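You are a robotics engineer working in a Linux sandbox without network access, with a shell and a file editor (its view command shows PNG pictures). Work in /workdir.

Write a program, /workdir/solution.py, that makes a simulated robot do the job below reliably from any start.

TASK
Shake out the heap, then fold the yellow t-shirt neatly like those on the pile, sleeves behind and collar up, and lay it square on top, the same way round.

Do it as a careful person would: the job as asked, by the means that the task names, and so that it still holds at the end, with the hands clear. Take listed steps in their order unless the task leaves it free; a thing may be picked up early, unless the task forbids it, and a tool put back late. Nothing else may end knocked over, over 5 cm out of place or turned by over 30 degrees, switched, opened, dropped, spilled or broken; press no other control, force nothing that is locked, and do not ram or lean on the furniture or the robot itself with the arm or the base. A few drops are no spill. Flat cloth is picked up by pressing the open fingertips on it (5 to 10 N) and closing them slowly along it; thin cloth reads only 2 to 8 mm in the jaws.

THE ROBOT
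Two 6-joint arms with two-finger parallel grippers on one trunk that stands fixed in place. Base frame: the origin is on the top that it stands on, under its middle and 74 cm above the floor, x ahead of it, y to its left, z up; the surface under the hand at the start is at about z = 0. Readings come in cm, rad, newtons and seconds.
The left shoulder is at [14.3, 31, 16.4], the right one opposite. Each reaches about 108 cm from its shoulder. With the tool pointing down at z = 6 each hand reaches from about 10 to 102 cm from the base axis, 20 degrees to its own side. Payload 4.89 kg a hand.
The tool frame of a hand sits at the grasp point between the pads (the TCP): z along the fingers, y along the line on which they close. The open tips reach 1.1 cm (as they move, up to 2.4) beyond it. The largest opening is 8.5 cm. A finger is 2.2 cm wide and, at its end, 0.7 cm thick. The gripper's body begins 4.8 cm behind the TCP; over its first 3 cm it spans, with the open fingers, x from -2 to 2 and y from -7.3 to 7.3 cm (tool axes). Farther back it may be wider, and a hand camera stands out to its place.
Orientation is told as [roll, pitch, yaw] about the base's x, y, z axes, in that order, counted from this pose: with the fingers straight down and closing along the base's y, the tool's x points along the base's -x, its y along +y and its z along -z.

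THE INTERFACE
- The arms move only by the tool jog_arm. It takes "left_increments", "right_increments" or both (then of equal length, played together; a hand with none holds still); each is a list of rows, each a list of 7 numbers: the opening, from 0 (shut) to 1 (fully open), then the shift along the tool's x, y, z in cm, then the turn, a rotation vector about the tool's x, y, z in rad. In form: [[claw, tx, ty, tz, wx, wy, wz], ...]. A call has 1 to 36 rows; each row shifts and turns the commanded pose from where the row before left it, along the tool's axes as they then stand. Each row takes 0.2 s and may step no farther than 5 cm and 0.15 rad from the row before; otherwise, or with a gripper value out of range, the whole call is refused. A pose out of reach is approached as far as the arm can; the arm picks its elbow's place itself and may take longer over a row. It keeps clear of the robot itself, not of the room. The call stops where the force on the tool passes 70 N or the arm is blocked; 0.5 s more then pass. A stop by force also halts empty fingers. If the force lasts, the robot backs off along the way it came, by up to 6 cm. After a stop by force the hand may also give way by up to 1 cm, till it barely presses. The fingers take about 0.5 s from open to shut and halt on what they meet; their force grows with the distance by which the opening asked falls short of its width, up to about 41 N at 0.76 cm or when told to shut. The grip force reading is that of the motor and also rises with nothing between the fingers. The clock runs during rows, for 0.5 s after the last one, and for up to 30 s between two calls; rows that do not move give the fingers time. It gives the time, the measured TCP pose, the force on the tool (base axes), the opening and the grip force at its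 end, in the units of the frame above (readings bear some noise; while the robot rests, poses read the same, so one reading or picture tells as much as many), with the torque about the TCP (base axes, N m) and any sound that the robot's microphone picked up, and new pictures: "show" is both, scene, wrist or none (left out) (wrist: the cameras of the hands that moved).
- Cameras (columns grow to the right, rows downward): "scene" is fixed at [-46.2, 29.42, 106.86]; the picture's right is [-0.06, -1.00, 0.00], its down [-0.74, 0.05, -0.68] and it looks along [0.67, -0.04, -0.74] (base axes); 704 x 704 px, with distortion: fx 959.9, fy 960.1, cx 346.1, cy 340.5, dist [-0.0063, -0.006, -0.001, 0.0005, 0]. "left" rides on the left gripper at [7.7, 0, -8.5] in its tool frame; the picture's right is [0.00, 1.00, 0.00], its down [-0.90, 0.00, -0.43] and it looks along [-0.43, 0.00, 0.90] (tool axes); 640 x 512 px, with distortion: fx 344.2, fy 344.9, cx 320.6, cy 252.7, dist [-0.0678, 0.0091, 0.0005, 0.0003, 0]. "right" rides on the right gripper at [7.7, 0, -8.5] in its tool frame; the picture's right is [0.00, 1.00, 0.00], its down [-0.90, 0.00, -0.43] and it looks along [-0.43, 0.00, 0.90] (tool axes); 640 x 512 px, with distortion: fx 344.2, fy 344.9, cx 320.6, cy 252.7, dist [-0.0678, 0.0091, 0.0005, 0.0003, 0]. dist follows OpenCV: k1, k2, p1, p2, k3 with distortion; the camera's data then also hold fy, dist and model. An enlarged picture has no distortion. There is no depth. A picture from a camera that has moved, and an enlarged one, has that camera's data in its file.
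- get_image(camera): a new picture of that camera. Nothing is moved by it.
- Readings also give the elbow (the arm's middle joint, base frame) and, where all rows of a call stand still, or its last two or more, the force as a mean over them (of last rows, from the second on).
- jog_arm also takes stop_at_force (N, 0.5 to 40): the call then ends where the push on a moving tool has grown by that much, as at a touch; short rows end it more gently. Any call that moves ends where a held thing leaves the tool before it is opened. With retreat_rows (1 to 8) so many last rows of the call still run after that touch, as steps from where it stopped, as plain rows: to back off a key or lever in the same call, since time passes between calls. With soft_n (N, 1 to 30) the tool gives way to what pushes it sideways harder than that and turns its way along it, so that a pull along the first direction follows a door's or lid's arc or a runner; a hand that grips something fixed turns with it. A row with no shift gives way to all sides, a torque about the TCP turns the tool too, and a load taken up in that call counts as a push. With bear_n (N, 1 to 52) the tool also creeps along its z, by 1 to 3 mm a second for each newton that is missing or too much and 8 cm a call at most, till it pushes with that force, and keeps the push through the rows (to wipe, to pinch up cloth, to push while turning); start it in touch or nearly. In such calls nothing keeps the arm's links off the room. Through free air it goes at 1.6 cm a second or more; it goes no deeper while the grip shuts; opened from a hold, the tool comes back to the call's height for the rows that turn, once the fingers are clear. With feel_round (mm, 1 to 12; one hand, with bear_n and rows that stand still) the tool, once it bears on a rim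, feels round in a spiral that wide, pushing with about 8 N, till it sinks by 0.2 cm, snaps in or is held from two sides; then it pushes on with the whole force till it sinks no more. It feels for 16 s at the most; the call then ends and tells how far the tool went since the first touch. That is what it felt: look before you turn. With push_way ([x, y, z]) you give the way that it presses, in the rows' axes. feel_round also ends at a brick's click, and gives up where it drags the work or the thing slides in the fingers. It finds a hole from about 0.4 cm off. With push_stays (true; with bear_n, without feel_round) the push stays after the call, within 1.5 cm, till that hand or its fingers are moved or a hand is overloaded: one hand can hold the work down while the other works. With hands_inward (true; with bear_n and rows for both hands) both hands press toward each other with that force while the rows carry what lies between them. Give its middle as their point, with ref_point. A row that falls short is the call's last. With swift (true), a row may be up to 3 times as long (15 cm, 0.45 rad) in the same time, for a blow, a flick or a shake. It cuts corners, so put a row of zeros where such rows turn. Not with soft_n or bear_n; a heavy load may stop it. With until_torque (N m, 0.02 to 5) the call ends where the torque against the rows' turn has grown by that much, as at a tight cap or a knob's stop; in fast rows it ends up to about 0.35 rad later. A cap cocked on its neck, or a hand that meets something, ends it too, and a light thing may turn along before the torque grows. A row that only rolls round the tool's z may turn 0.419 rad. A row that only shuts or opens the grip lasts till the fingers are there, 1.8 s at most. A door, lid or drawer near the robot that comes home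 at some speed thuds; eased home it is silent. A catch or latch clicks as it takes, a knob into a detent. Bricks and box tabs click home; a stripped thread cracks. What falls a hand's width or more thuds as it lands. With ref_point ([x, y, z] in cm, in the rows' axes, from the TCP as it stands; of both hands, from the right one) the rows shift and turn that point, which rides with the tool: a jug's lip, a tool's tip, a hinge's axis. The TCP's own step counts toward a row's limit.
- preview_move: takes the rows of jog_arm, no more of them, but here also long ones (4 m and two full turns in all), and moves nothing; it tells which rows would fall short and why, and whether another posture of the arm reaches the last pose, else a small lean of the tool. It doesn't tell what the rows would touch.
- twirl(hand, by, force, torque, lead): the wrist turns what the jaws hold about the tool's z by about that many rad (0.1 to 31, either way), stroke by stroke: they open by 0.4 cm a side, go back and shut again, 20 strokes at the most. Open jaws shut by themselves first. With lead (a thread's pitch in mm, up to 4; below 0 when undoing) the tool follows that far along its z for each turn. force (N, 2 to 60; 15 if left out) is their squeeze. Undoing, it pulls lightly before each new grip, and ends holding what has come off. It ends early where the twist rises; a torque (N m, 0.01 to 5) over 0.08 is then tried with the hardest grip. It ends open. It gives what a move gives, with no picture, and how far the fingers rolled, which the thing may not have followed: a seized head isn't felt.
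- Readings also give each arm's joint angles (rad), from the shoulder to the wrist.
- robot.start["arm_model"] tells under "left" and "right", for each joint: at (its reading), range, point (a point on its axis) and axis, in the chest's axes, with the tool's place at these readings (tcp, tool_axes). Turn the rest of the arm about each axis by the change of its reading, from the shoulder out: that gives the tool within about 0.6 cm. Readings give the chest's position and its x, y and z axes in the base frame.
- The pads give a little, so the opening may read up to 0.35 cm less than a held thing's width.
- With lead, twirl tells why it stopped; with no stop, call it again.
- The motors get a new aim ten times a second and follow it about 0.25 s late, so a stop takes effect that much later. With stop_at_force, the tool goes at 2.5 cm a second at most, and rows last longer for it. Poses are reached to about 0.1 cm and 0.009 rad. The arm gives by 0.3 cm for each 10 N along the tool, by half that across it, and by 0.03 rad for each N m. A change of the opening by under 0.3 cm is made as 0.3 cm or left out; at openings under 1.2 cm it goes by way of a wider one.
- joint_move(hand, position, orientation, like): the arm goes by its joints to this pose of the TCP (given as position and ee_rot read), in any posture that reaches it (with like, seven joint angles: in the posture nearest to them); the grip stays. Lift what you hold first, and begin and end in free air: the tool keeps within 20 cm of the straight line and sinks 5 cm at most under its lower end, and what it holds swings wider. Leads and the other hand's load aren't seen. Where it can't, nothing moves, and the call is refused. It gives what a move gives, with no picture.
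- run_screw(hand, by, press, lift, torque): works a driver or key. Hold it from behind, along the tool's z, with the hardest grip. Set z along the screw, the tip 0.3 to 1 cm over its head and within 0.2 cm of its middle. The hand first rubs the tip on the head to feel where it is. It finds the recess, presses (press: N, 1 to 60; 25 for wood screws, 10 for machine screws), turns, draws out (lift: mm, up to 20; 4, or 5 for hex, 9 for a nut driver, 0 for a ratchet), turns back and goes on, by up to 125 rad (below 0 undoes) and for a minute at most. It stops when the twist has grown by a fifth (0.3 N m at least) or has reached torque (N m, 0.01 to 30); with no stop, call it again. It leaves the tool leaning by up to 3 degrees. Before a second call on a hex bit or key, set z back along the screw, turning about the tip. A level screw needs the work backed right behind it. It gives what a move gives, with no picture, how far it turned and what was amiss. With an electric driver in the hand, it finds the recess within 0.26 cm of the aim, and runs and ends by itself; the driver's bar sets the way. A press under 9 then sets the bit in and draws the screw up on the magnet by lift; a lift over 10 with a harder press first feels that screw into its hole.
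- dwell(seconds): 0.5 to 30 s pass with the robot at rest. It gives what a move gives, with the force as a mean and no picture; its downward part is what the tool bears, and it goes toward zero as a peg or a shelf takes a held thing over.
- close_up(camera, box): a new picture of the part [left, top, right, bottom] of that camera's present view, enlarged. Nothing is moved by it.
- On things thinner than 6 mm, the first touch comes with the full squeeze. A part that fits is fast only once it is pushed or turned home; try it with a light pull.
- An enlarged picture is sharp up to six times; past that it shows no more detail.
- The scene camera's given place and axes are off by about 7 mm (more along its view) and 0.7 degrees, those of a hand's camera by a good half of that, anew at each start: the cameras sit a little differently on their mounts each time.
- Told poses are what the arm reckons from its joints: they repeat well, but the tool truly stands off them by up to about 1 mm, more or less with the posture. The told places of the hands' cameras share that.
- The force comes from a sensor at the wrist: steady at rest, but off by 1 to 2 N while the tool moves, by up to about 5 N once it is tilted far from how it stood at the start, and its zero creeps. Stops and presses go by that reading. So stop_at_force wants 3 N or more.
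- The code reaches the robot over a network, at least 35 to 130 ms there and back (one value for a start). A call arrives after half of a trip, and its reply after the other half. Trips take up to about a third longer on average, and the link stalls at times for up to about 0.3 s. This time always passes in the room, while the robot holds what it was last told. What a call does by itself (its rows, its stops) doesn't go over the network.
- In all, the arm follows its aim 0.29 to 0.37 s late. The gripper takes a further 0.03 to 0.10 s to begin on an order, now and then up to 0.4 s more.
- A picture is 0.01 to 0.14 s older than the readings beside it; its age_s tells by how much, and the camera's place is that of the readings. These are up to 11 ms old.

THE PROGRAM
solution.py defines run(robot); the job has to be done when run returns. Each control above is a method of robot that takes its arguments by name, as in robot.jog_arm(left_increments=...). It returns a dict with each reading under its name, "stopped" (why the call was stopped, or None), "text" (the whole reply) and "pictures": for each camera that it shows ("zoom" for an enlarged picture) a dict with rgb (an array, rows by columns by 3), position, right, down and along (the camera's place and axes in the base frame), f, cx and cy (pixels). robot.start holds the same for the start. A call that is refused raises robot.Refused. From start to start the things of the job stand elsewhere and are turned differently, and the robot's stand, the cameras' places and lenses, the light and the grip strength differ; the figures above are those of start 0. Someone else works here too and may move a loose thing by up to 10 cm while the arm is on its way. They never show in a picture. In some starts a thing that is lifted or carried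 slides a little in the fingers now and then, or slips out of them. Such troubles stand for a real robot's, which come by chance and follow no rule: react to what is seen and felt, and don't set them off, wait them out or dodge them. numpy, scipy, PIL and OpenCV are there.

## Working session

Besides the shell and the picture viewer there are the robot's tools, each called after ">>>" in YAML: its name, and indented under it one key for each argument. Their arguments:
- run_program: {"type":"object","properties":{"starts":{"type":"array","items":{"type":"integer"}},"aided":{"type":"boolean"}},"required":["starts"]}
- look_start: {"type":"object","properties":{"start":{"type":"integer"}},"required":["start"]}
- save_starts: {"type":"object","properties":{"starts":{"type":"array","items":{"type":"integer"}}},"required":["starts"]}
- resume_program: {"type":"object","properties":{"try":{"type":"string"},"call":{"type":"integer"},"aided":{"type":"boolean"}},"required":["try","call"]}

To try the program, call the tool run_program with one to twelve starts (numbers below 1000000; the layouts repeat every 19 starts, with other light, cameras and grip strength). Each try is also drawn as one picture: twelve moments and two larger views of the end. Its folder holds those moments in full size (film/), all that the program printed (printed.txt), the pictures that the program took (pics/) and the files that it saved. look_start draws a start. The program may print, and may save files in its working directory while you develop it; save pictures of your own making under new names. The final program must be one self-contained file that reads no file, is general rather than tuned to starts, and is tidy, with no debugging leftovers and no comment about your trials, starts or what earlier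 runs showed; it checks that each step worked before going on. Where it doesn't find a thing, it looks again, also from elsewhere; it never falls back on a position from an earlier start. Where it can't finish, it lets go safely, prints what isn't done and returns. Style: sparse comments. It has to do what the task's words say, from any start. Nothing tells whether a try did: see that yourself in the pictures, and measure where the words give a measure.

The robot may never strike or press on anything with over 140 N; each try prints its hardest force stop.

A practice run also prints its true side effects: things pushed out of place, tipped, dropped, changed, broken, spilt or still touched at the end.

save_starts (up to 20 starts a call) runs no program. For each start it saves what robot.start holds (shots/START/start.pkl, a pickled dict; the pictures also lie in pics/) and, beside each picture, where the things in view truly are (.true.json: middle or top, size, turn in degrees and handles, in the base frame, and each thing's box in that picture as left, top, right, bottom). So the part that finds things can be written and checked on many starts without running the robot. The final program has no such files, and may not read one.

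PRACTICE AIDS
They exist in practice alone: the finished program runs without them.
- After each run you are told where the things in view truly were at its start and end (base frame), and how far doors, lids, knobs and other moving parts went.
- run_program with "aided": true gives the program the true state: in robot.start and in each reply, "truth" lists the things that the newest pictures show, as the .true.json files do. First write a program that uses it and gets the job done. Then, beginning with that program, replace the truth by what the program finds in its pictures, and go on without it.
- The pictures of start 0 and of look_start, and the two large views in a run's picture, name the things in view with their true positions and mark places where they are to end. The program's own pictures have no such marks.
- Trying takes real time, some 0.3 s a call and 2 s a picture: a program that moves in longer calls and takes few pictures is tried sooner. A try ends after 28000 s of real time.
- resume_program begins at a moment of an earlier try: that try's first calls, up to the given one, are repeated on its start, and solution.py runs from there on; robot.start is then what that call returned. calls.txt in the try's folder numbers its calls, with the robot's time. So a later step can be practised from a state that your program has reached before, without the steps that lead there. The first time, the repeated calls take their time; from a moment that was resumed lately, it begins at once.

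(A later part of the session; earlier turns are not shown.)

>>> run_program:
  starts: [88,89,90,91,92,93,94,95,96,97,98,99]

```text
start 88: the program ran to its end; ended at 187 s after 83 calls; force stops 0; side effects: none; picture: runs/038_start88/film.png
truly, at the start (base frame, cm): yellow t-shirt middle [26.9, 17.0, 3.5], its own corners (two of the hem, then the upper outer ends) [[19.0, 18.5, 0.2], [26.8, 19.3, 0.1], [27.2, 7.0, 0.1], [21.9, 25.0, 0.3]], the middle of its top edge [35.3, 10.5, 0.2], 17% lying open; folded blue t-shirt middle [29.8, -22.2, 5.2], turned -59.0 degrees; folded red t-shirt middle [30.4, -22.7, 3.1], turned -58.0 degrees; folded grey t-shirt middle [30.6, -21.9, 1.0], turned -60.0 degrees
truly, at the end (base frame, cm): yellow t-shirt middle [29.1, -22.1, 7.7], its own corners (two of the hem, then the upper outer ends) [[36.1, -13.8, 7.2], [40.5, -21.5, 6.8], [30.6, -20.2, 7.7], [27.5, -13.6, 7.2]], the middle of its top edge [39.8, -14.9, 5.7], 28% lying open; folded blue t-shirt middle [29.8, -22.2, 5.2], turned -59.0 degrees; folded red t-shirt middle [30.4, -22.7, 3.1], turned -58.0 degrees; folded grey t-shirt middle [30.6, -21.9, 1.0], turned -60.0 degrees
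1  0.1  0.  -0.1 -0.2] collar 0.23 hem [46.9 47.6] sleeves -22.6 18.2 [11.1 18.3] 0.1
    choose: room 1.0 cost 4.0
    line 10.4 sleeve [19.3 20.6 22.1 22.6]
    left [27.  -2.8] [0. 0. 4.] [0. 0. 4.]
    right [56.   1.8] [ -0. -15.  24.] [-33.  -1.  29.]
[1203|100] pinched l[26.9, -1.0, 2.7] F[0.7, -2.7, 9.4] w0.35 r[55.7, 3.9, 2.8] F[-0.6, -2.8, 8.1] w0.25
[1250|103] carried l[25.6, 17.0, 4.4] F[0.6, -0.6, 0.2] w0.35 r[54.1, 17.6, 3.2] F[-1.0, -0.5, 1.7] w0.25
  v07_look area 1215
    side -1 edge [0.4 0.8 0.8 0.8 0.8 0.8 0.8 0.7 0.7 0.7 0.6 0.5 0.5] bulge 0.1 hem 47.9 [11.1 18.3] 0.1
    choose: room 1.4 cost 3.6
    line 9.7 sleeve [18.1 17.9 18.  18. ]
    left [22.9 35.1] [ 0. 30. 17.] [34. 14. 30.]
    right [55.6 33.8] [  0. -15.  17.] [ 36. -24.   5.]
[1411|122] pinched l[23.3, 33.2, 2.9] F[1.7, 0.0, 7.1] w0.85 r[55.3, 31.7, 2.8] F[-2.2, -0.4, 8.1] w0.35
[1453|125] carried l[23.3, 21.9, 4.8] F[-0.1, -0.7, -0.4] w0.47 r[54.3, 19.7, 3.7] F[-0.6, 0.1, 0.6] w0.33
  v08_look area 796
    side 1 edge [-2.3 -2.2 -2.4 -2.3 -2.3 -2.  -1.8 -1.7 -1.6 -1.6 -1.6 -1.5 -1.5] bulge -0.2 hem 47.4 [11.4 18.1] 0.2
    choose: room 2.3 cost 1.6
    left [55.8 24.3] [-23. -18.   9.]
    right [56.1 10.9] [ 24. -25.  -9.]
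    choose: room 2.3 cost 1.7
    land [array([-10.,  15.,  -1.]), array([ 10., -15.,  -1.])]
[1602|140] pinched l[55.7, 23.5, 2.7] F[-2.2, 2.3, 10.1] w0.65 r[56.1, 11.9, 2.8] F[-3.3, -2.4, 9.2] w0.33
[1661|144] carried l[23.8, 22.4, 6.4] F[1.2, -1.0, 0.4] w0.65 r[22.8, 10.1, 6.3] F[-0.6, 0.7, 0.1] w0.33
  v09_look area 409
    packet a [ 0.4 23.7] b [-10.6   7.6] nose [np.float64(22.9), np.float64(23.8)] hem 46.6 station 44.9
    choose: room 9.1 cost 0.0
  v10_pile area 456
pile [ 29.6 -22.6] 31.5 [24.2 21.6  5.9]
    choose: room 5.0 cost 0.0
    wedge [array([-33., -10., -82.]), array([ 33., -10.,  85.])]
[2007|168] pinched l[33.1, 24.1, 2.7] F[0.7, 0.5, 7.7] w0.8 r[34.1, 9.4, 2.8] F[-1.3, 1.5, 9.1] w0.72
    hang edges [ 8.3 -9.6] middle -0.6
    slant 0.13 hands' middle -0.7
    choose: room 2.1 cost 1.8
    place [array([-18.,  -3., -58.]), array([ 34.,  -7., 119.])]
  shoulder gaps [6.8, 6.7, 6.6, 6.5, 6.4, 6.2, 5.8, 5.8, 5.6, 6.0]
[2226|179] carried l[19.9, -20.8, 11.5] F[1.4, -0.4, 1.3] w0.65 r[28.7, -32.9, 11.1] F[0.1, 1.1, 0.7] w0.6
    choose: room 7.6 cost 0.0
  v13_end area 490
  eye off [0.  0.1] room 7.7
    edges off (rear, right / front, left) [[-0.2, 0.3], [0.8, -0.4]] fill 0.93 print 44
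The yellow shirt lies folded on the pile.

start 89: the program ran to its end; ended at 216 s after 86 calls; force stops 0; side effects: none; picture: runs/038_start89/film.png
truly, at the start (base frame, cm): yellow t-shirt middle [27.3, 17.5, 3.5], its own corners (two of the hem, then the upper outer ends) [[19.3, 17.4, 0.2], [26.7, 19.7, 0.1], [29.5, 7.7, 0.1], [20.8, 24.4, 0.3]], the middle of its top edge [36.9, 12.8, 0.2], 18% lying open; folded blue t-shirt middle [31.5, -23.2, 5.2], turned -86.0 degrees; folded red t-shirt middle [32.2, -23.5, 3.1], turned -85.0 degrees; folded grey t-shirt middle [32.7, -23.1, 1.0], turned -88.0 degrees
truly, at the end (base frame, cm): yellow t-shirt middle [31.5, -23.9, 7.7], its own corners (two of the hem, then the upper outer ends) [[41.1, -20.4, 6.6], [41.9, -27.0, 6.8], [32.4, -31.0, 7.2], [37.8, -18.5, 8.2]], the middle of its top edge [44.0, -23.7, 5.6], 27% lying open; folded blue t-shirt middle [31.5, -23.2, 5.2], turned -86.0 degrees; folded red t-shirt middle [32.2, -23.5, 3.1], turned -85.0 degrees; folded grey t-shirt middle [32.7, -23.1, 1.0], turned -88.0 degrees
eeves -18.5 21.3 [11.2 18.4] -2.4
    choose: room 1.4 cost 2.2
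    line 9.8 sleeve [17.8 18.5 17.9 17.7]
    left [24.5  0.8] [0. 0. 1.] [0. 0. 1.]
    right [54.9  0.3] [ -0. -15.   1.] [-36. -12.  10.]
[1522|122] pinched l[24.5, 2.9, 2.8] F[0.1, -2.4, 8.0] w0.69 r[54.6, 2.4, 2.7] F[0.4, -3.1, 8.3] w0.28
[1577|126] carried l[24.2, 13.3, 4.4] F[-0.8, 0.2, 0.1] w0.69 r[54.0, 15.9, 3.1] F[1.5, -1.7, 2.2] w0.28
  v07_look area 1196
    side -1 edge [-0.7 -0.5 -0.5 -0.4 -0.4 -0.2 -0.1 -0.1 -0.2 -0.2 -0.1 -0.3 -0.4] bulge -0.0 hem 47.5 [11.2 18.4] -2.4
    choose: room 1.2 cost 2.9
    line 10.2 sleeve [21.1 21.1 20.9 20.6]
    left [26.1 37.6] [ 0. 15. -6.] [36. 12.  2.]
    right [55.8 32.1] [ -0. -21.  14.] [ 38. -28.  -3.]
[1674|142] pinched l[26.1, 35.5, 2.8] F[-0.9, 1.3, 6.5] w0.43 r[55.1, 30.2, 2.8] F[0.6, 1.7, 9.0] w0.28
[1727|145] carried l[24.5, 18.8, 4.6] F[-1.8, 0.3, -0.7] w0.43 r[53.3, 17.4, 3.6] F[-1.2, 1.6, 0.5] w0.24
  v08_look area 774
    side 1 edge [-1.2 -1.2 -1.2 -1.2 -1.2 -1.1 -1.  -0.9 -0.8 -1.  -1.1 -1.2 -1.2] bulge -0.2 hem 47.3 [11.3 18.2] -2.3
    choose: room 2.5 cost 1.6
    left [55.7 22.4] [-24. -25.   8.]
    right [55.1  9.7] [ 23. -18. -10.]
    choose: room 1.8 cost 1.7
    land [array([-10.,  15.,  -5.]), array([ 10., -15.,  -5.])]
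[1902|161] pinched l[55.4, 21.6, 2.6] F[-1.4, 1.4, 11.6] w0.36 r[55.1, 10.6, 2.7] F[-2.8, -1.5, 9.4] w0.32
[1967|165] carried l[23.6, 23.5, 6.5] F[-1.2, 0.1, -0.3] w0.36 r[21.8, 12.0, 6.3] F[0.0, -0.3, 0.8] w0.32
  v09_look area 398
    packet a [ 0.8 23.6] b [-8.9  8.8] nose [np.float64(23.4), np.float64(23.6)] hem 45.8 station 44.1
    choose: room 8.8 cost 0.0
  v10_pile area 440
pile [ 31.9 -23.9] 3.7 [23.8 21.2  6.3]
    choose: room 4.6 cost 0.0
    wedge [array([-33., -10., -86.]), array([ 33., -10.,  81.])]
[2285|192] pinched l[34.1, 24.6, 2.6] F[-0.5, 1.3, 10.1] w0.84 r[33.7, 10.0, 2.7] F[0.5, 1.5, 8.1] w0.88
    hang edges [10.1 -6.4] middle 1.8
    hang edges [ 9.4 -7.7] middle 0.8
    slant -0.54 hands' middle -0.0
    choose: room 1.8 cost 0.9
    place [array([  0.,   0., -86.]), array([17., -7., 93.])]
  shoulder gaps [6.9, 6.8, 6.7, 6.6, 6.4, 6.1, 5.8, 5.8, 5.6, 6.0]
[2463|206] carried l[23.7, -17.3, 11.8] F[0.2, -0.5, -0.3] w0.71 r[24.5, -31.9, 12.0] F[-0.1, 1.7, -0.4] w0.76
    choose: room 8.6 cost 0.0
  v15_end area 455
  eye off [ 0.1 -0. ] room 8.6
    edges off (rear, right / front, left) [[0.3, 0.3], [1.0, -1.0]] fill 0.93 print 42
The yellow shirt lies folded on the pile.

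start 90: the program ran to its end; ended at 192 s after 84 calls; force stops 0; side effects: none; picture: runs/038_start90/film.png
truly, at the start (base frame, cm): yellow t-shirt middle [30.5, 26.7, 3.5], its own corners (two of the hem, then the upper outer ends) [[22.4, 27.7, 0.2], [30.2, 29.0, 0.1], [31.4, 16.7, 0.1], [24.9, 34.4, 0.3]], the middle of its top edge [39.3, 20.8, 0.2], 17% lying open
truly, at the end (base frame, cm): yellow t-shirt middle [14.3, -20.8, 7.7], its own corners (two of the hem, then the upper outer ends) [[24.7, -19.5, 7.0], [24.0, -24.1, 8.1], [15.0, -27.9, 8.1], [19.1, -15.7, 7.7]], the middle of its top edge [26.7, -23.2, 6.2], 25% lying open; folded blue t-shirt middle [14.8, -19.7, 5.2], turned -97.0 degrees; folded red t-shirt middle [15.0, -20.8, 3.1], turned -95.0 degrees; folded grey t-shirt middle [15.6, -20.4, 1.0], turned -97.0 degrees
 19.5]
    left [25.   1.9] [0. 0. 3.] [0. 0. 3.]
    right [55.5  2.8] [  0. -21.  23.] [-33.  -6.  31.]
[1219|108] pinched l[24.9, 3.6, 2.7] F[-0.5, -1.4, 9.9] w0.41 r[55.1, 4.8, 2.8] F[-0.1, -1.3, 7.5] w0.32
[1250|110] carried l[24.2, 14.9, 4.4] F[-0.1, 0.6, 0.1] w0.41 r[53.8, 17.9, 3.2] F[-0.6, -0.3, 0.1] w0.32
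  v07_look area 1102
    side -1 edge [-0.9 -1.  -1.  -1.  -1.  -0.9 -0.7 -0.8 -0.9 -1.  -1.  -1.2 -1.5] bulge -0.0 hem 46.8 [11.7 18.8] 0.1
    choose: room 1.0 cost 3.2
    line 10.2 sleeve [20.3 20.3 20.2 19.6]
    left [26.  37.8] [ 0. 15. -4.] [36. 12.  5.]
    right [55.2 33.6] [  0. -15.  16.] [ 36. -24.   4.]
  tight 1.0 (1.0, 'right', 'rail', 'box', 2)
[1343|127] pinched l[26.1, 35.8, 2.8] F[1.7, 1.1, 8.3] w0.35 r[54.6, 31.5, 2.8] F[-0.5, 2.2, 9.9] w0.35
[1390|130] carried l[25.3, 20.3, 4.7] F[0.0, 0.1, -0.7] w0.35 r[53.5, 20.2, 3.6] F[-0.4, 1.3, -0.3] w0.35
  v08_look area 721
    side 1 edge [-1.2 -1.  -1.  -1.1 -0.9 -0.7 -0.7 -0.7 -0.9 -1.  -1.1 -1.6 -1.9] bulge 0.0 hem 46.6 [11.9 18.7] -0.1
    choose: room 1.9 cost 1.7
    left [55.3 24. ] [-24. -25.  11.]
    right [55.3 13. ] [ 23. -18.  -8.]
    choose: room 1.4 cost 2.1
    land [array([-10.,  15.,  -3.]), array([ 19., -14.,  -5.])]
[1537|146] pinched l[55.2, 23.1, 2.7] F[-2.7, 2.5, 8.6] w0.73 r[55.2, 13.9, 2.8] F[-3.3, -4.9, 8.9] w0.73
[1593|150] carried l[23.3, 23.9, 6.4] F[-0.3, 0.6, 0.3] w0.68 r[22.1, 13.8, 6.3] F[0.1, 0.2, -0.4] w0.35
  v09_look area 376
    packet a [ 0.5 23.2] b [-7.9  9.1] nose [np.float64(22.9), np.float64(22.6)] hem 45.2 station 43.5
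    choose: room 3.8 cost 0.0
  v10_pile area 433
pile [ 14.6 -20.6] -5.5 [23.5 21.1  6.5]
    choose: room 4.3 cost 0.0
    wedge [array([-33., -10., -84.]), array([ 33., -10.,  83.])]
[1842|172] pinched l[33.6, 26.4, 2.7] F[1.4, 2.9, 7.5] w0.89 r[33.4, 11.6, 2.7] F[-0.4, 0.1, 9.2] w0.84
    hang edges [ 7.7 -7.2] middle 0.3
    slant 0.14 hands' middle 0.2
    choose: room 1.7 cost 2.3
    place [array([-16., -31., -91.]), array([-5., 17., 84.])]
  shoulder gaps [-0.8, -0.8, -0.8, -0.7, 0.6, 2.6, 3.5, 3.5, 3.9, 3.0]
[2033|183] carried l[8.4, -11.3, 11.7] F[-0.1, 0.3, 0.0] w0.76 r[6.1, -26.1, 12.0] F[1.2, 0.8, 0.0] w0.76
  tight 0.5 (0.5, 'left', 'wall', 'el', 3)
  tight travel -0.1 (-0.0, 'left', 'joint/reach', 0)
    choose: room 2.6 cost 1.8
  v13_end area 426
  eye off [-0.   0.1] room 2.6
    edges off (rear, right / front, left) [[0.9, 0.8], [1.8, -1.3]] fill 0.92 print 43
The yellow shirt lies folded on the pile.

start 91: the program ran to its end; ended at 183 s after 84 calls; force stops 0; side effects: none; picture: runs/038_start91/film.png
truly, at the start (base frame, cm): yellow t-shirt middle [30.9, 34.9, 3.5], its own corners (two of the hem, then the upper outer ends) [[22.9, 34.9, 0.2], [30.4, 37.1, 0.1], [33.0, 25.1, 0.1], [24.6, 41.9, 0.3]], the middle of its top edge [40.4, 30.1, 0.2], 17% lying open; folded blue t-shirt middle [27.5, -25.4, 5.2], turned -69.0 degrees; folded red t-shirt middle [28.1, -25.9, 3.1], turned -68.0 degrees; folded grey t-shirt middle [28.5, -24.9, 1.0], turned -71.0 degrees
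truly, at the end (base frame, cm): yellow t-shirt middle [26.8, -24.6, 7.6], its own corners (two of the hem, then the upper outer ends) [[36.0, -18.1, 7.2], [39.6, -23.8, 6.7], [31.0, -27.3, 7.7], [26.8, -17.6, 7.8]], the middle of its top edge [38.6, -19.4, 7.3], 26% lying open; folded blue t-shirt middle [27.5, -25.4, 5.2], turned -69.0 degrees; folded red t-shirt middle [28.1, -25.9, 3.1], turned -68.0 degrees; folded grey t-shirt middle [28.5, -24.9, 1.0], turned -71.0 degrees
  -0. ] collar 0.45 hem [47.3 48.1] sleeves -21.8 20.5 [10.1 19.1] -2.9
    choose: room 1.3 cost 2.2
    line 10.2 sleeve [21.8 21.7 21.4 21.1]
    left [23.2 -2. ] [0. 0. 1.] [0. 0. 1.]
    right [54.2  1. ] [  0. -15.   1.] [-36. -12.  10.]
[1281|104] pinched l[23.2, -0.0, 2.8] F[0.2, -0.7, 7.9] w0.31 r[54.0, 3.2, 2.8] F[0.8, -2.1, 9.4] w0.28
[1326|107] carried l[22.9, 16.7, 4.4] F[-0.4, 0.1, 0.0] w0.31 r[53.2, 16.1, 3.2] F[-1.4, -1.2, -0.1] w0.28
  v07_look area 1197
    side -1 edge [-0.7 -0.6 -0.5 -0.5 -0.4 -0.4 -0.3 -0.3 -0.4 -0.3 -0.4 -0.5 -0.7] bulge -0.0 hem 48.1 [10.1 19.1] -2.9
    choose: room 1.1 cost 3.5
    line 10.2 sleeve [20.3 20.4 20.3 20.4]
    left [25.5 37.5] [ 0. 15. -7.] [36. 12.  2.]
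    right [55.5 32.4] [  0. -21.  13.] [ 38. -28.  -3.]
[1424|121] pinched l[25.5, 35.4, 2.9] F[0.7, 0.4, 6.8] w0.4 r[55.1, 30.4, 2.9] F[0.4, 1.6, 9.3] w0.37
[1476|124] carried l[24.0, 20.0, 4.7] F[-1.0, 0.0, -0.8] w0.4 r[52.9, 17.8, 3.5] F[-0.2, 1.6, 0.8] w0.31
  v08_look area 789
    side 1 edge [-1.2 -1.2 -1.2 -1.2 -1.3 -1.1 -0.9 -0.8 -0.8 -0.8 -1.  -0.9 -0.9] bulge -0.2 hem 47.9 [10.4 18.9] -2.7
    choose: room 2.2 cost 1.6
    left [55.4 23. ] [-24. -25.   8.]
    right [54.7 10.3] [ 23. -18. -11.]
    choose: room 1.5 cost 1.7
    land [array([-10.,  15.,  -6.]), array([ 10., -15.,  -6.])]
[1567|136] pinched l[55.2, 22.2, 2.8] F[-2.5, 4.5, 9.3] w0.31 r[54.7, 11.1, 2.8] F[-1.6, -0.6, 9.3] w0.37
[1630|140] carried l[22.6, 24.0, 6.5] F[-0.4, 0.3, -0.2] w0.31 r[20.7, 12.5, 6.4] F[0.0, 0.9, 0.1] w0.37
  v09_look area 385
    packet a [ 0.6 22.5] b [-9.2  8.8] nose [np.float64(22.0), np.float64(22.3)] hem 46.4 station 44.7
    choose: room 8.4 cost 0.0
  v10_pile area 438
pile [ 27.3 -24.8] 21.6 [23.7 21.2  6.1]
    choose: room 5.0 cost 0.0
    wedge [array([-33., -10., -87.]), array([ 33., -10.,  81.])]
[1949|163] pinched l[31.8, 24.9, 2.9] F[-1.5, 0.4, 9.0] w0.84 r[31.4, 10.3, 2.8] F[1.6, 1.2, 8.4] w0.78
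    hang edges [ 9.1 -8.1] middle 0.5
    slant -0.03 hands' middle -0.1
    choose: room 2.3 cost 1.8
    place [array([-29., -21., -63.]), array([ 14.,  11., 113.])]
  shoulder gaps [4.3, 4.4, 4.5, 4.8, 5.1, 5.4, 5.1, 5.1, 4.9, 5.3]
[2188|175] carried l[18.9, -19.5, 11.2] F[0.4, 0.7, -0.6] w0.78 r[23.7, -33.6, 11.5] F[-0.3, 0.5, 0.4] w0.68
    choose: room 5.7 cost 0.0
  v13_end area 444
  eye off [-0.1  0.1] room 5.7
    edges off (rear, right / front, left) [[0.3, 1.6], [1.2, -0.0]] fill 0.92 print 42
The yellow shirt lies folded on the pile.

start 92: the program ran to its end; ended at 212 s after 91 calls; force stops 0; side effects: none; picture: runs/038_start92/film.png
truly, at the start (base frame, cm): yellow t-shirt middle [30.7, 36.9, 3.5], its own corners (two of the hem, then the upper outer ends) [[22.7, 38.3, 0.2], [30.5, 39.2, 0.1], [31.2, 26.9, 0.1], [25.5, 44.9, 0.3]], the middle of its top edge [39.3, 30.7, 0.2], 17% lying open; folded blue t-shirt middle [21.5, -21.6, 5.2], turned -94.0 degrees; folded red t-shirt middle [21.7, -22.5, 3.1], turned -93.0 degrees
truly, at the end (base frame, cm): yellow t-shirt middle [21.3, -22.2, 7.8], its own corners (two of the hem, then the upper outer ends) [[30.6, -22.3, 8.0], [30.7, -28.4, 6.7], [26.2, -28.5, 8.3], [23.7, -15.8, 7.7]], the middle of its top edge [33.9, -21.0, 5.6], 26% lying open; folded blue t-shirt middle [21.5, -21.6, 5.2], turned -94.0 degrees; folded red t-shirt middle [21.7, -22.5, 3.1], turned -93.0 degrees; folded grey t-shirt middle [22.3, -22.1, 1.0], turned -96.0 degrees
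 17.8, 3.1] F[-3.3, 0.6, -0.5] w0.28
  v07_look area 1148
    side -1 edge [-0.7 -0.5 -0.4 -0.4 -0.4 -0.2 -0.3 -0.4 -0.4 -0.5 -0.7 -0.8 -1. ] bulge 0.1 hem 47.9 [11.4 18.6] 0.7
    choose: room 1.1 cost 2.7
    line 9.6 sleeve [17.  17.3 17.4 17.5]
    left [25.3 35. ] [-0. 15. -2.] [36. 12.  7.]
    right [55.3 34.8] [  0. -15.  18.] [ 36. -24.   6.]
[1429|132] pinched l[25.6, 33.0, 3.0] F[1.3, 2.8, 8.6] w0.4 r[55.1, 32.8, 2.8] F[-0.5, 2.8, 8.9] w0.31
[1466|134] carried l[25.4, 22.0, 4.8] F[0.6, -0.2, -1.0] w0.4 r[54.1, 19.8, 3.7] F[-0.5, 1.5, 1.7] w0.31
  v08_look area 793
    side 1 edge [-0.4 -0.5  1.6 -1.  -1.  -0.7 -0.8 -0.7 -0.7 -0.8 -0.9 -0.9 -1. ] bulge 2.5 hem 47.7 [11.6 18.5] 0.7
    choose: room 2.2 cost 1.1
[1593|150] pinched l[22.8, 25.9, 3.2] F[-1.2, -0.7, 5.2] w0.28 r[38.0, -22.0, 38.1] F[0.3, -0.1, 0.0] w4.31
[1614|152] carried l[22.6, 18.7, 5.6] F[-0.3, 0.4, -1.0] w0.28 r[38.0, -22.0, 38.1] F[0.5, 0.0, -0.2] w4.31
  v09_look area 750
    side 1 edge [-2.3 -2.3 -2.2 -2.1 -1.7 -1.4 -1.3 -1.2 -1.1 -1.  -0.9 -1.  -1. ] bulge -0.2 hem 47.7 [11.6 18.5] 0.7
    choose: room 3.0 cost 1.8
    left [56.  25.5] [-24. -25.  11.]
    right [56.1 12.9] [ 24. -25. -10.]
    choose: room 1.7 cost 1.7
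    land [array([-10.,  15.,  -2.]), array([ 10., -15.,  -2.])]
[1710|165] pinched l[55.8, 24.7, 2.8] F[-3.0, 0.6, 8.0] w0.37 r[55.9, 13.8, 2.7] F[-2.2, -0.2, 9.2] w0.37
[1765|169] carried l[23.6, 23.2, 6.5] F[-0.1, 1.2, 1.2] w0.37 r[22.6, 11.7, 6.5] F[0.1, 0.4, 0.6] w0.31
  v10_look area 369
    packet a [ 0.5 23.1] b [-9.5  7.3] nose [np.float64(22.8), np.float64(23.0)] hem 46.2 station 44.5
    choose: room 5.2 cost 0.0
  v11_pile area 444
pile [ 21.1 -21.9] -3.5 [23.8 21.4  6.3]
    choose: room 4.9 cost 0.0
    wedge [array([-33., -10., -83.]), array([ 33., -10.,  84.])]
[2039|193] pinched l[33.5, 25.0, 2.8] F[1.3, 2.9, 6.5] w0.84 r[33.5, 10.2, 2.7] F[2.4, -0.1, 6.6] w0.87
    hang edges [ 8.9 -8.7] middle 0.1
    slant -0.04 hands' middle -0.5
    choose: room 2.1 cost 2.3
    place [array([ 10., -15., -95.]), array([41., 32., 99.])]
  shoulder gaps [-0.4, 0.0, 0.5, 1.1, 1.8, 2.4, 2.6, 2.6, 2.7, 2.5]
[2216|205] carried l[13.2, -14.0, 11.7] F[0.0, -0.4, 0.3] w0.78 r[14.8, -27.9, 11.0] F[0.8, 0.0, 0.4] w0.81
  tight 0.9 (0.9, 'arms', 'heel-box', 3)
    choose: room 3.4 cost 0.7
  v14_end area 435
  eye off [ 0.1 -0. ] room 3.3
    edges off (rear, right / front, left) [[0.6, 0.2], [1.3, -1.8]] fill 0.92 print 43
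The yellow shirt lies folded on the pile.

start 93: the program ran to its end; ended at 690 s after 274 calls; force stops 0; side effects: none; picture: runs/038_start93/film.png
truly, at the start (base frame, cm): yellow t-shirt middle [31.5, 23.7, 3.5], its own corners (two of the hem, then the upper outer ends) [[23.6, 22.3, 0.2], [30.6, 25.8, 0.1], [35.3, 14.4, 0.1], [24.0, 29.5, 0.3]], the middle of its top edge [41.7, 20.6, 0.2], 17% lying open
truly, at the end (base frame, cm): yellow t-shirt middle [15.3, -22.2, 7.8], its own corners (two of the hem, then the upper outer ends) [[26.2, -22.8, 7.1], [24.4, -28.8, 7.6], [19.8, -19.7, 8.7], [18.8, -15.4, 7.4]], the middle of its top edge [27.6, -23.7, 5.8], 24% lying open; folded blue t-shirt middle [15.7, -21.4, 5.2], turned -99.0 degrees; folded red t-shirt middle [15.8, -22.7, 3.1], turned -98.0 degrees; folded grey t-shirt middle [16.4, -22.4, 1.0], turned -100.0 degrees
es -26.3 18.7 [10.9 18.7] 1.2
    choose: room 0.7 cost 5.5
    line 10.2 sleeve [24.9 26.3 25.  22.9]
    left [25.5 -5. ] [0. 0. 5.] [0. 0. 5.]
    right [55.9  3.7] [  0. -21.  45.] [-26.   3.  49.]
[6116|597] pinched l[25.2, -3.0, 2.6] F[0.0, -1.3, 10.5] w0.28 r[55.4, 5.5, 2.8] F[-1.8, -1.7, 7.7] w0.32
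[6151|600] carried l[23.2, 20.7, 4.3] F[0.7, 0.2, -0.4] w0.28 r[53.9, 18.3, 3.4] F[-1.4, -1.1, 1.2] w0.32
  tight 0.6 (0.7, 'left', 'joint/reach', 0)
  v29_look area 1193
    side -1 edge [-0.1  0.2  0.1  0.1  0.   0.1  0.1  0.   0.1  0.   0.1  0.2 -0. ] bulge 0.1 hem 48.0 [10.9 18.7] 1.2
    choose: room 1.0 cost 3.6
    line 9.5 sleeve [17.4 17.9 18.3 18.6]
    left [26.4 36.2] [-0. 15. -1.] [36. 12.  8.]
    right [54.9 35.9] [  0. -15.  19.] [ 36. -24.   7.]
[6376|619] pinched l[26.7, 34.1, 2.9] F[1.4, 2.5, 8.8] w0.69 r[54.4, 33.8, 2.8] F[-0.7, 1.9, 8.3] w0.36
[6424|622] carried l[26.8, 21.1, 4.6] F[-1.3, 1.8, 0.3] w0.6 r[54.1, 20.5, 3.7] F[-0.9, 0.2, -0.3] w0.36
  v30_look area 762
    side 1 edge [-1.5 -1.9 -1.8 -1.8 -1.7 -1.7 -1.6 -1.5 -1.4 -1.5 -1.7 -1.8 -1.8] bulge -0.1 hem 47.6 [11.2 18.3] 2.0
    choose: room 2.1 cost 1.6
    left [55.6 25.3] [-23. -18.  10.]
    right [56.  12.9] [ 24. -25.  -9.]
    choose: room 1.6 cost 1.7
    land [array([-10.,  15.,  -1.]), array([ 10., -15.,  -1.])]
[6579|638] pinched l[55.4, 24.6, 2.8] F[-0.9, 1.6, 11.6] w0.69 r[56.0, 13.8, 2.7] F[-3.6, -3.5, 8.4] w0.41
[6633|642] carried l[22.7, 23.4, 6.5] F[1.9, -1.0, -1.3] w0.64 r[21.9, 11.9, 6.5] F[-0.6, 0.0, -0.1] w0.36
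  v31_look area 376
    packet a [ 0.4 22.7] b [-9.8  7.5] nose [np.float64(22.1), np.float64(22.7)] hem 46.4 station 44.7
    choose: room 3.8 cost 0.0
  v32_pile area 436
pile [ 15.5 -22.1] -8.8 [23.6 21.2  6.5]
    choose: room 4.2 cost 0.0
    wedge [array([-33., -10., -82.]), array([ 33., -10.,  86.])]
[6944|670] pinched l[32.2, 25.4, 2.7] F[-0.4, 1.1, 9.3] w0.76 r[33.1, 10.8, 2.7] F[2.3, 2.3, 8.2] w0.71
    hang edges [ 9.3 -7.4] middle 0.9
    slant -0.32 hands' middle -0.6
    choose: room 1.5 cost 3.8
    place [array([-23., -46., -89.]), array([ 1., 35., 81.])]
  shoulder gaps [-0.8, -0.8, -0.8, -0.6, 0.7, 2.1, 2.8, 2.8, 3.0, 2.4]
[7077|682] carried l[10.5, -13.0, 11.2] F[3.0, -5.2, -2.2] w0.69 r[6.9, -27.1, 11.6] F[0.4, 3.1, 2.4] w0.64
    choose: room 2.8 cost 2.8
  v35_end area 410
  eye off [0. 6.] room 2.8
    edges off (rear, right / front, left) [[1.3, 0.6], [0.9, -1.7]] fill 0.93 print 38
The yellow shirt lies folded on the pile.

start 94: the program ran to its end; ended at 209 s after 86 calls; force stops 0; side effects: none; picture: runs/038_start94/film.png
truly, at the start (base frame, cm): yellow t-shirt middle [22.3, 16.6, 3.5], its own corners (two of the hem, then the upper outer ends) [[15.1, 20.2, 0.2], [22.8, 18.8, 0.1], [19.8, 6.9, 0.1], [19.7, 25.7, 0.3]], the middle of its top edge [28.6, 8.1, 0.2], 17% lying open; folded blue t-shirt middle [25.6, -21.0, 5.2], turned -66.0 degrees; folded red t-shirt middle [26.2, -21.5, 3.1], turned -65.0 degrees; folded grey t-shirt middle [26.5, -20.8, 1.0], turned -68.0 degrees
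truly, at the end (base frame, cm): yellow t-shirt middle [26.2, -21.2, 7.6], its own corners (two of the hem, then the upper outer ends) [[32.4, -14.6, 7.0], [36.7, -19.3, 7.4], [31.3, -22.2, 7.1], [23.5, -12.5, 7.3]], the middle of its top edge [38.1, -16.2, 5.3], 29% lying open; folded blue t-shirt middle [25.6, -21.0, 5.2], turned -66.0 degrees; folded red t-shirt middle [26.2, -21.5, 3.1], turned -65.0 degrees; folded grey t-shirt middle [26.5, -20.8, 1.0], turned -68.0 degrees
sleeves -24.5 18.9 [11.6 19.4] -1.6
    choose: room 1.2 cost 2.6
    line 10.2 sleeve [21.3 23.4 24.5 23.5]
    left [24.4 -3.3] [0. 0. 2.] [0. 0. 2.]
    right [55.2  2.9] [  0. -15.   2.] [-36. -12.  11.]
[1440|116] pinched l[24.4, -1.5, 2.6] F[1.1, -1.6, 7.7] w0.22 r[54.9, 5.0, 2.7] F[0.7, -1.2, 8.3] w0.44
[1483|119] carried l[23.3, 19.0, 4.5] F[0.5, -0.3, 0.9] w0.22 r[53.9, 16.7, 3.0] F[0.1, 0.9, 0.5] w0.44
  v07_look area 1117
    side -1 edge [-1.2 -0.9 -0.8 -0.7 -0.6 -0.6 -0.8 -0.7 -0.8 -0.8 -1.  -1.2 -1.4] bulge 0.2 hem 47.1 [11.6 19.4] -1.6
    choose: room 1.2 cost 3.2
    line 10.1 sleeve [18.4 18.7 18.7 18.5]
    left [25.5 36.7] [ 0. 15. -5.] [36. 12.  3.]
    right [55.7 33.3] [  0. -21.  35.] [ 35. -40.  17.]
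[1586|133] pinched l[25.6, 34.6, 2.9] F[0.0, 0.9, 9.0] w0.37 r[55.2, 31.1, 2.7] F[0.7, 2.6, 9.9] w0.33
[1625|135] carried l[24.7, 22.0, 4.8] F[-0.6, -2.9, 1.2] w0.37 r[53.8, 19.5, 3.4] F[0.5, 0.4, 0.3] w0.33
  v08_look area 784
    side 1 edge [ 0.4 -0.1 -0.3 -0.3 -0.3 -0.2 -0.1 -0.2 -0.3 -0.3 -0.6 -0.9 -0.8] bulge 0.6 hem 46.9 [11.9 19.3] -1.6
    choose: room 2.3 cost 1.6
    left [55.7 24.8] [-24. -25.   9.]
    right [55.3 12.5] [ 23. -18.  -9.]
    choose: room 1.4 cost 1.9
    land [array([-10.,  15.,  -4.]), array([ 10., -15.,  -4.])]
[1776|152] pinched l[55.5, 24.0, 2.8] F[-2.5, 3.5, 10.3] w0.44 r[55.2, 13.2, 2.7] F[-1.2, -4.4, 8.8] w0.67
[1840|156] carried l[24.0, 24.7, 6.5] F[0.1, 0.7, 0.8] w0.37 r[22.4, 13.7, 6.4] F[0.4, 0.2, -0.1] w0.67
  v09_look area 415
    packet a [ 0.7 23.3] b [-9.1  9.8] nose [np.float64(23.1), np.float64(23.1)] hem 45.5 station 43.8
    choose: room 9.4 cost 0.0
  v10_pile area 442
pile [ 25.9 -21.2] 24.0 [23.8 21.3  6. ]
    choose: room 4.9 cost 0.0
    wedge [array([-33., -10., -85.]), array([ 33., -10.,  82.])]
[2195|186] pinched l[34.1, 26.4, 2.7] F[0.3, 0.9, 7.3] w0.89 r[33.8, 11.6, 2.9] F[-0.9, 1.6, 9.5] w0.85
    hang edges [  8.6 -11.1] middle -1.3
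    hang edges [  9.7 -10. ] middle -0.1
    slant 0.87 hands' middle 0.2
    choose: room 2.9 cost 1.8
    place [array([-15., -10., -65.]), array([ 34.,   9., 117.])]
  shoulder gaps [5.7, 6.0, 6.4, 6.8, 7.3, 7.7, 7.5, 7.5, 7.5, 7.6]
[2369|200] carried l[15.5, -17.4, 11.6] F[0.9, 0.8, -0.1] w0.81 r[23.8, -29.4, 11.0] F[0.1, 1.9, 3.2] w0.7
    choose: room 7.0 cost 0.0
  v15_end area 474
  eye off [-0.   0.1] room 7.0
    edges off (rear, right / front, left) [[0.0, -0.2], [1.6, -0.7]] fill 0.9 print 43
The yellow shirt lies folded on the pile.

start 95: the program ran to its end; ended at 180 s after 83 calls; force stops 0; side effects: none; picture: runs/038_start95/film.png
truly, at the start (base frame, cm): yellow t-shirt middle [27.6, 47.9, 3.5], its own corners (two of the hem, then the upper outer ends) [[19.7, 49.9, 0.2], [27.5, 50.3, 0.1], [27.3, 37.9, 0.1], [23.0, 56.2, 0.3]], the middle of its top edge [35.7, 41.1, 0.2], 17% lying open; folded blue t-shirt middle [22.9, -15.4, 5.2], turned -59.0 degrees; folded red t-shirt middle [23.5, -15.9, 3.1], turned -58.0 degrees; folded grey t-shirt middle [23.7, -15.1, 1.0], turned -61.0 degrees
truly, at the end (base frame, cm): yellow t-shirt middle [23.7, -14.8, 7.6], its own corners (two of the hem, then the upper outer ends) [[28.8, -4.3, 6.7], [32.1, -12.6, 7.5], [30.2, -23.3, 6.3], [24.5, -5.9, 7.7]], the middle of its top edge [34.9, -8.2, 4.5], 29% lying open; folded blue t-shirt middle [22.9, -15.4, 5.2], turned -59.0 degrees; folded red t-shirt middle [23.5, -15.9, 3.1], turned -58.0 degrees; folded grey t-shirt middle [23.7, -15.1, 1.0], turned -61.0 degrees
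0.  -0.1 -0. ] collar 0.49 hem [47.3 48.1] sleeves -19.4 21.5 [11.  22.6] -0.9
    choose: room 1.5 cost 2.5
    line 9.6 sleeve [17.6 18.2 18.6 19. ]
    left [24.1  5.3] [0. 0. 2.] [0. 0. 2.]
    right [56.1  6.2] [  0. -21.   2.] [-37. -17.  14.]
[1280|106] pinched l[24.1, 7.2, 2.9] F[-0.5, -2.4, 6.5] w0.33 r[55.7, 8.2, 2.8] F[0.2, -2.1, 9.2] w0.33
[1320|108] carried l[23.6, 18.5, 4.4] F[0.3, -0.3, 0.1] w0.33 r[54.7, 20.9, 3.0] F[-0.2, 1.1, 2.3] w0.28
  v07_look area 1217
    side -1 edge [-0.4 -0.4  0.5 -0.2 -0.2  0.   0.1  0.2  0.2  0.2  0.2  0.  -0.2] bulge 0.6 hem 48.1 [11.  22.6] -0.9
    choose: room 1.8 cost 2.8
    line 10.3 sleeve [21.4 21.4 21.2 21.1]
    left [23.2 42.7] [ 0. 30. 15.] [34. 14. 28.]
    right [56.1 37.3] [ -0. -15.  -5.] [ 36. -12. -14.]
[1426|123] pinched l[23.5, 40.8, 2.9] F[2.4, 0.1, 7.5] w0.35 r[55.6, 35.4, 2.8] F[0.3, 2.4, 8.3] w0.33
[1493|126] carried l[22.5, 23.6, 4.8] F[0.2, 0.2, 0.0] w0.35 r[54.3, 23.0, 3.9] F[-0.7, 1.2, 0.9] w0.33
  v08_look area 796
    side 1 edge [-1.3 -1.3 -1.4 -1.4 -1.3 -1.  -1.  -0.9 -0.8 -0.7 -0.6 -0.5 -0.5] bulge -0.1 hem 47.8 [11.3 22.4] -0.8
    choose: room 2.8 cost 1.3
    left [56.4 28.5] [-23. -18.   7.]
    right [56.2 15. ] [ 23. -18.  -9.]
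    choose: room 2.1 cost 2.4
    land [array([-12.,  29.,  -7.]), array([ 19., -14.,  -6.])]
[1574|140] pinched l[56.2, 27.8, 2.7] F[-1.0, 1.6, 12.0] w0.35 r[56.1, 16.0, 2.7] F[-0.5, -0.8, 9.7] w0.35
[1636|144] carried l[23.9, 28.1, 6.2] F[0.8, 0.5, 0.6] w0.33 r[22.0, 15.6, 6.3] F[-0.2, 0.9, 0.9] w0.35
  v09_look area 414
    packet a [ 0.4 24.4] b [-8.8  8.9] nose [np.float64(24.0), np.float64(24.2)] hem 46.8 station 45.1
    choose: room 10.0 cost 0.0
  v10_pile area 442
pile [ 23.3 -15.4] 30.6 [23.8 21.3  5.8]
    choose: room 4.9 cost 0.0
    wedge [array([-33., -10., -84.]), array([ 33., -10.,  83.])]
[1871|162] pinched l[34.5, 29.4, 2.9] F[0.7, -1.4, 8.0] w0.8 r[34.4, 14.7, 2.8] F[-0.2, 0.3, 9.2] w0.75
    hang edges [10.2 -8.3] middle 0.9
    slant -0.13 hands' middle -0.0
    choose: room 2.2 cost 1.2
    place [array([  0.,   0., -59.]), array([ 35.,   5., 122.])]
  shoulder gaps [8.2, 8.5, 8.8, 9.2, 9.6, 9.9, 9.8, 9.8, 9.7, 9.8]
[2181|172] carried l[12.3, -13.5, 11.4] F[0.5, -0.1, -0.3] w0.6 r[21.1, -24.8, 11.0] F[1.4, 0.7, 0.9] w0.6
    choose: room 9.6 cost 0.0
  v13_end area 467
  eye off [ 0.1 -0. ] room 9.5
    edges off (rear, right / front, left) [[1.1, 0.4], [1.9, 0.1]] fill 0.9 print 41
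The yellow shirt lies folded on the pile.

start 96: the program ran to its end; ended at 188 s after 83 calls; force stops 0; side effects: none; picture: runs/038_start96/film.png
truly, at the start (base frame, cm): yellow t-shirt middle [30.3, 27.9, 3.5], its own corners (two of the hem, then the upper outer ends) [[22.6, 30.3, 0.2], [30.4, 30.2, 0.1], [29.4, 17.9, 0.1], [26.3, 36.4, 0.3]], the middle of its top edge [38.0, 20.5, 0.2], 17% lying open; folded blue t-shirt middle [18.0, -17.6, 5.2], turned -82.0 degrees; folded red t-shirt middle [18.7, -17.7, 3.1], turned -81.0 degrees; folded grey t-shirt middle [19.2, -17.0, 1.0], turned -83.0 degrees
truly, at the end (base frame, cm): yellow t-shirt middle [17.3, -16.8, 7.7], its own corners (two of the hem, then the upper outer ends) [[27.5, -12.3, 7.6], [27.9, -19.0, 7.1], [23.5, -22.2, 7.3], [20.4, -8.1, 7.8]], the middle of its top edge [30.0, -14.3, 6.3], 26% lying open; folded blue t-shirt middle [18.0, -17.6, 5.2], turned -82.0 degrees; folded red t-shirt middle [18.7, -17.7, 3.1], turned -81.0 degrees; folded grey t-shirt middle [19.2, -17.0, 1.0], turned -83.0 degrees
r 0.47 hem [46.3 47.3] sleeves -20.3 19.6 [11.5 19.1] -4.4
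    choose: room 1.4 cost 3.3
    line 10.2 sleeve [20.3 20.2 19.9 19.6]
    left [21.6 -1. ] [  0.   0. -40.] [  0.   0. -40.]
    right [54.4  0.1] [ -0. -15.  -0.] [-36. -12.   8.]
[1281|107] pinched l[21.7, 0.9, 2.9] F[-0.2, -3.2, 7.7] w0.35 r[54.1, 2.2, 2.8] F[0.1, -0.4, 7.5] w0.32
[1320|110] carried l[21.6, 15.0, 4.4] F[0.6, -1.0, 1.5] w0.32 r[53.8, 14.7, 3.1] F[-2.2, 2.2, 2.6] w0.32
  v07_look area 1107
    side -1 edge [-1.3 -1.5 -1.8 -2.  -1.6 -1.4 -1.3 -1.1 -1.1 -1.2 -1.2 -1.4 -1.6] bulge -0.2 hem 46.9 [11.5 19.1] -4.4
    choose: room 0.9 cost 3.2
    line 10.2 sleeve [19.4 19.5 19.3 18.8]
    left [24.7 36.5] [-0. 15. -8.] [36. 12.  0.]
    right [56.2 30.3] [  0. -21.  12.] [ 38. -28.  -5.]
[1415|127] pinched l[24.7, 34.4, 3.0] F[0.1, -1.2, 9.1] w0.43 r[55.4, 28.3, 2.8] F[-0.1, 3.7, 10.6] w0.35
[1453|130] carried l[22.8, 21.0, 4.7] F[1.4, -1.1, 0.2] w0.41 r[53.5, 17.7, 3.6] F[0.3, 1.3, 2.9] w0.35
  v08_look area 742
    side 1 edge [-1.3 -1.3 -1.2 -1.  -0.9 -0.8 -0.7 -0.7 -0.7 -0.6 -0.5 -0.4 -0.8] bulge -0.1 hem 46.7 [11.6 19. ] -4.4
    choose: room 3.0 cost 1.6
    left [55.9 22. ] [-24. -25.   6.]
    right [54.9 10. ] [ 23. -18. -12.]
    choose: room 2.3 cost 1.9
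    land [array([-10.,  15.,  -7.]), array([ 19., -14.,  -9.])]
[1528|141] pinched l[55.6, 21.2, 2.8] F[-2.2, 2.6, 10.3] w0.41 r[54.8, 10.8, 2.8] F[-1.2, -0.8, 11.6] w0.35
[1588|145] carried l[23.9, 23.8, 6.5] F[-0.1, -0.2, 0.1] w0.41 r[21.8, 12.7, 6.4] F[0.4, 1.4, 1.8] w0.35
  v09_look area 368
    packet a [ 0.6 22.7] b [-8.4  8.9] nose [np.float64(21.6), np.float64(22.4)] hem 45.5 station 43.8
    choose: room 5.6 cost 0.0
  v10_pile area 437
pile [ 17.6 -17.3] 8.1 [23.7 21.2  6.6]
    choose: room 5.0 cost 0.0
    wedge [array([-33., -10., -88.]), array([ 33., -10.,  79.])]
[1867|170] pinched l[32.8, 25.0, 2.8] F[0.1, -1.9, 9.9] w0.76 r[32.5, 10.2, 2.7] F[1.6, -3.0, 7.1] w0.89
    hang edges [ 9.6 -7.7] middle 1.0
    slant -0.11 hands' middle 0.2
    choose: room 2.1 cost 1.8
    place [array([ -6., -17., -81.]), array([ 31.,  18., 103.])]
  shoulder gaps [-0.1, 0.4, 0.9, 1.6, 2.4, 3.0, 3.2, 3.2, 3.4, 3.1]
[2051|181] carried l[9.4, -10.3, 12.1] F[-1.1, -1.4, -0.7] w0.68 r[12.7, -24.3, 11.9] F[0.3, 0.0, 1.0] w0.57
    choose: room 3.7 cost 0.3
  v13_end area 439
  eye off [0.1 0.1] room 3.7
    edges off (rear, right / front, left) [[-0.0, 1.4], [1.2, -0.2]] fill 0.9 print 42
The yellow shirt lies folded on the pile.

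start 97: the program ran to its end; ended at 201 s after 83 calls; force stops 0; side effects: none; picture: runs/038_start97/film.png
truly, at the start (base frame, cm): yellow t-shirt middle [31.6, 47.7, 3.5], its own corners (two of the hem, then the upper outer ends) [[23.6, 47.1, 0.2], [30.9, 49.9, 0.1], [34.5, 38.1, 0.1], [24.7, 54.2, 0.3]], the middle of its top edge [41.5, 43.7, 0.2], 17% lying open; folded blue t-shirt middle [22.6, -14.1, 5.2], turned -117.0 degrees; folded red t-shirt middle [22.5, -14.6, 3.1], turned -116.0 degrees; folded grey t-shirt middle [23.2, -14.1, 1.0], turned -118.0 degrees
truly, at the end (base frame, cm): yellow t-shirt middle [21.9, -14.4, 7.7], its own corners (two of the hem, then the upper outer ends) [[32.9, -15.4, 7.2], [31.8, -22.4, 6.7], [16.5, -15.7, 7.2], [25.4, -17.4, 6.8]], the middle of its top edge [32.6, -21.0, 6.9], 27% lying open; folded blue t-shirt middle [22.6, -14.1, 5.2], turned -117.0 degrees; folded red t-shirt middle [22.5, -14.6, 3.1], turned -116.0 degrees; folded grey t-shirt middle [23.2, -14.1, 1.0], turned -118.0 degrees
.55 hem [46.7 48.4] sleeves -19.5 25.2 [10.5 23.5] -3.2
    choose: room 1.3 cost 2.2
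    line 10.0 sleeve [18.1 18.7 19.2 19.5]
    left [22.9  5. ] [0. 0. 0.] [0. 0. 0.]
    right [54.1  5.4] [  0. -15.   0.] [-36. -12.   9.]
[1358|118] pinched l[22.8, 7.0, 2.8] F[0.5, -2.1, 7.7] w0.24 r[53.9, 7.4, 2.7] F[-0.5, -3.0, 8.5] w0.28
[1389|120] carried l[22.7, 18.6, 4.4] F[-0.1, -0.3, -0.3] w0.24 r[53.3, 20.1, 3.1] F[-1.6, 1.0, -1.1] w0.28
  v07_look area 1224
    side -1 edge [-0.7 -0.4 -0.3 -0.2 -0.1  0.1  0.2  0.3  0.3  0.3  0.3  0.1  0.1] bulge -0.2 hem 47.9 [10.5 23.5] -3.2
    choose: room 1.4 cost 3.6
    line 10.1 sleeve [24.3 25.  22.7 20.8]
    left [24.1 46.6] [ 0. 30. -7.] [39. 24. 11.]
    right [55.6 36.3] [ -0. -21.  33.] [ 35. -40.  15.]
[1469|136] pinched l[24.2, 44.7, 2.8] F[1.2, 1.7, 8.5] w0.24 r[55.1, 34.1, 2.8] F[0.6, 1.0, 9.8] w0.28
[1509|139] carried l[21.9, 19.9, 4.6] F[0.1, -0.6, -0.7] w0.24 r[53.1, 21.9, 3.5] F[-0.2, -2.0, 3.2] w0.28
  v08_look area 811
    side 1 edge [ 0.4  0.2  0.  -0.2 -0.2 -0.2 -0.2 -0.4 -0.7 -1.  -1.6 -2.  -2.2] bulge 0.8 hem 47.8 [10.7 23.3] -3.1
    choose: room 2.1 cost 1.3
    left [55.  25.8] [-23. -18.   4.]
    right [54.3 13.7] [ 23. -18. -11.]
    choose: room 1.7 cost 3.2
    land [array([-12.,  29.,  -9.]), array([ 18., -19.,   6.])]
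[1615|152] pinched l[54.8, 25.1, 2.8] F[-2.6, 2.3, 10.5] w0.4 r[54.2, 14.5, 3.0] F[-2.2, -2.8, 9.5] w0.28
[1672|156] carried l[23.0, 28.5, 6.2] F[0.5, -1.2, -0.6] w0.36 r[20.6, 17.2, 6.4] F[-0.2, -1.4, 2.3] w0.28
  v09_look area 416
    packet a [ 0.6 22.8] b [-9.2 10.3] nose [np.float64(22.5), np.float64(22.3)] hem 45.7 station 44.0
    choose: room 8.7 cost 0.0
  v10_pile area 430
pile [ 22.6 -15. ] -26.7 [23.4 21.1  7.1]
    choose: room 4.9 cost 0.0
    wedge [array([-33., -10., -87.]), array([ 33., -10.,  80.])]
[1945|180] pinched l[32.6, 30.0, 2.8] F[-0.1, -1.9, 9.1] w0.84 r[31.7, 15.1, 2.9] F[0.9, -0.5, 8.3] w0.76
    hang edges [10.2 -8.1] middle 1.1
    slant -0.11 hands' middle 0.2
    choose: room 2.4 cost 0.6
    place [array([   0.,    0., -117.]), array([-16.,  -8.,  64.])]
  shoulder gaps [1.8, 2.3, 3.3, 5.8, 10.1, 13.7, 15.1, 15.1, 15.3, 14.3]
[2166|193] carried l[19.1, -4.9, 12.6] F[0.1, -0.5, -0.5] w0.72 r[11.4, -17.7, 12.6] F[-0.5, -0.1, 0.6] w0.68
    choose: room 6.4 cost 0.0
  v13_end area 462
  eye off [ 0. -0.] room 6.4
    edges off (rear, right / front, left) [[0.6, -0.2], [0.7, -0.1]] fill 0.93 print 38
The yellow shirt lies folded on the pile.

start 98: the program ran to its end; ended at 449 s after 177 calls; force stops 0; side effects: none; picture: runs/038_start98/film.png
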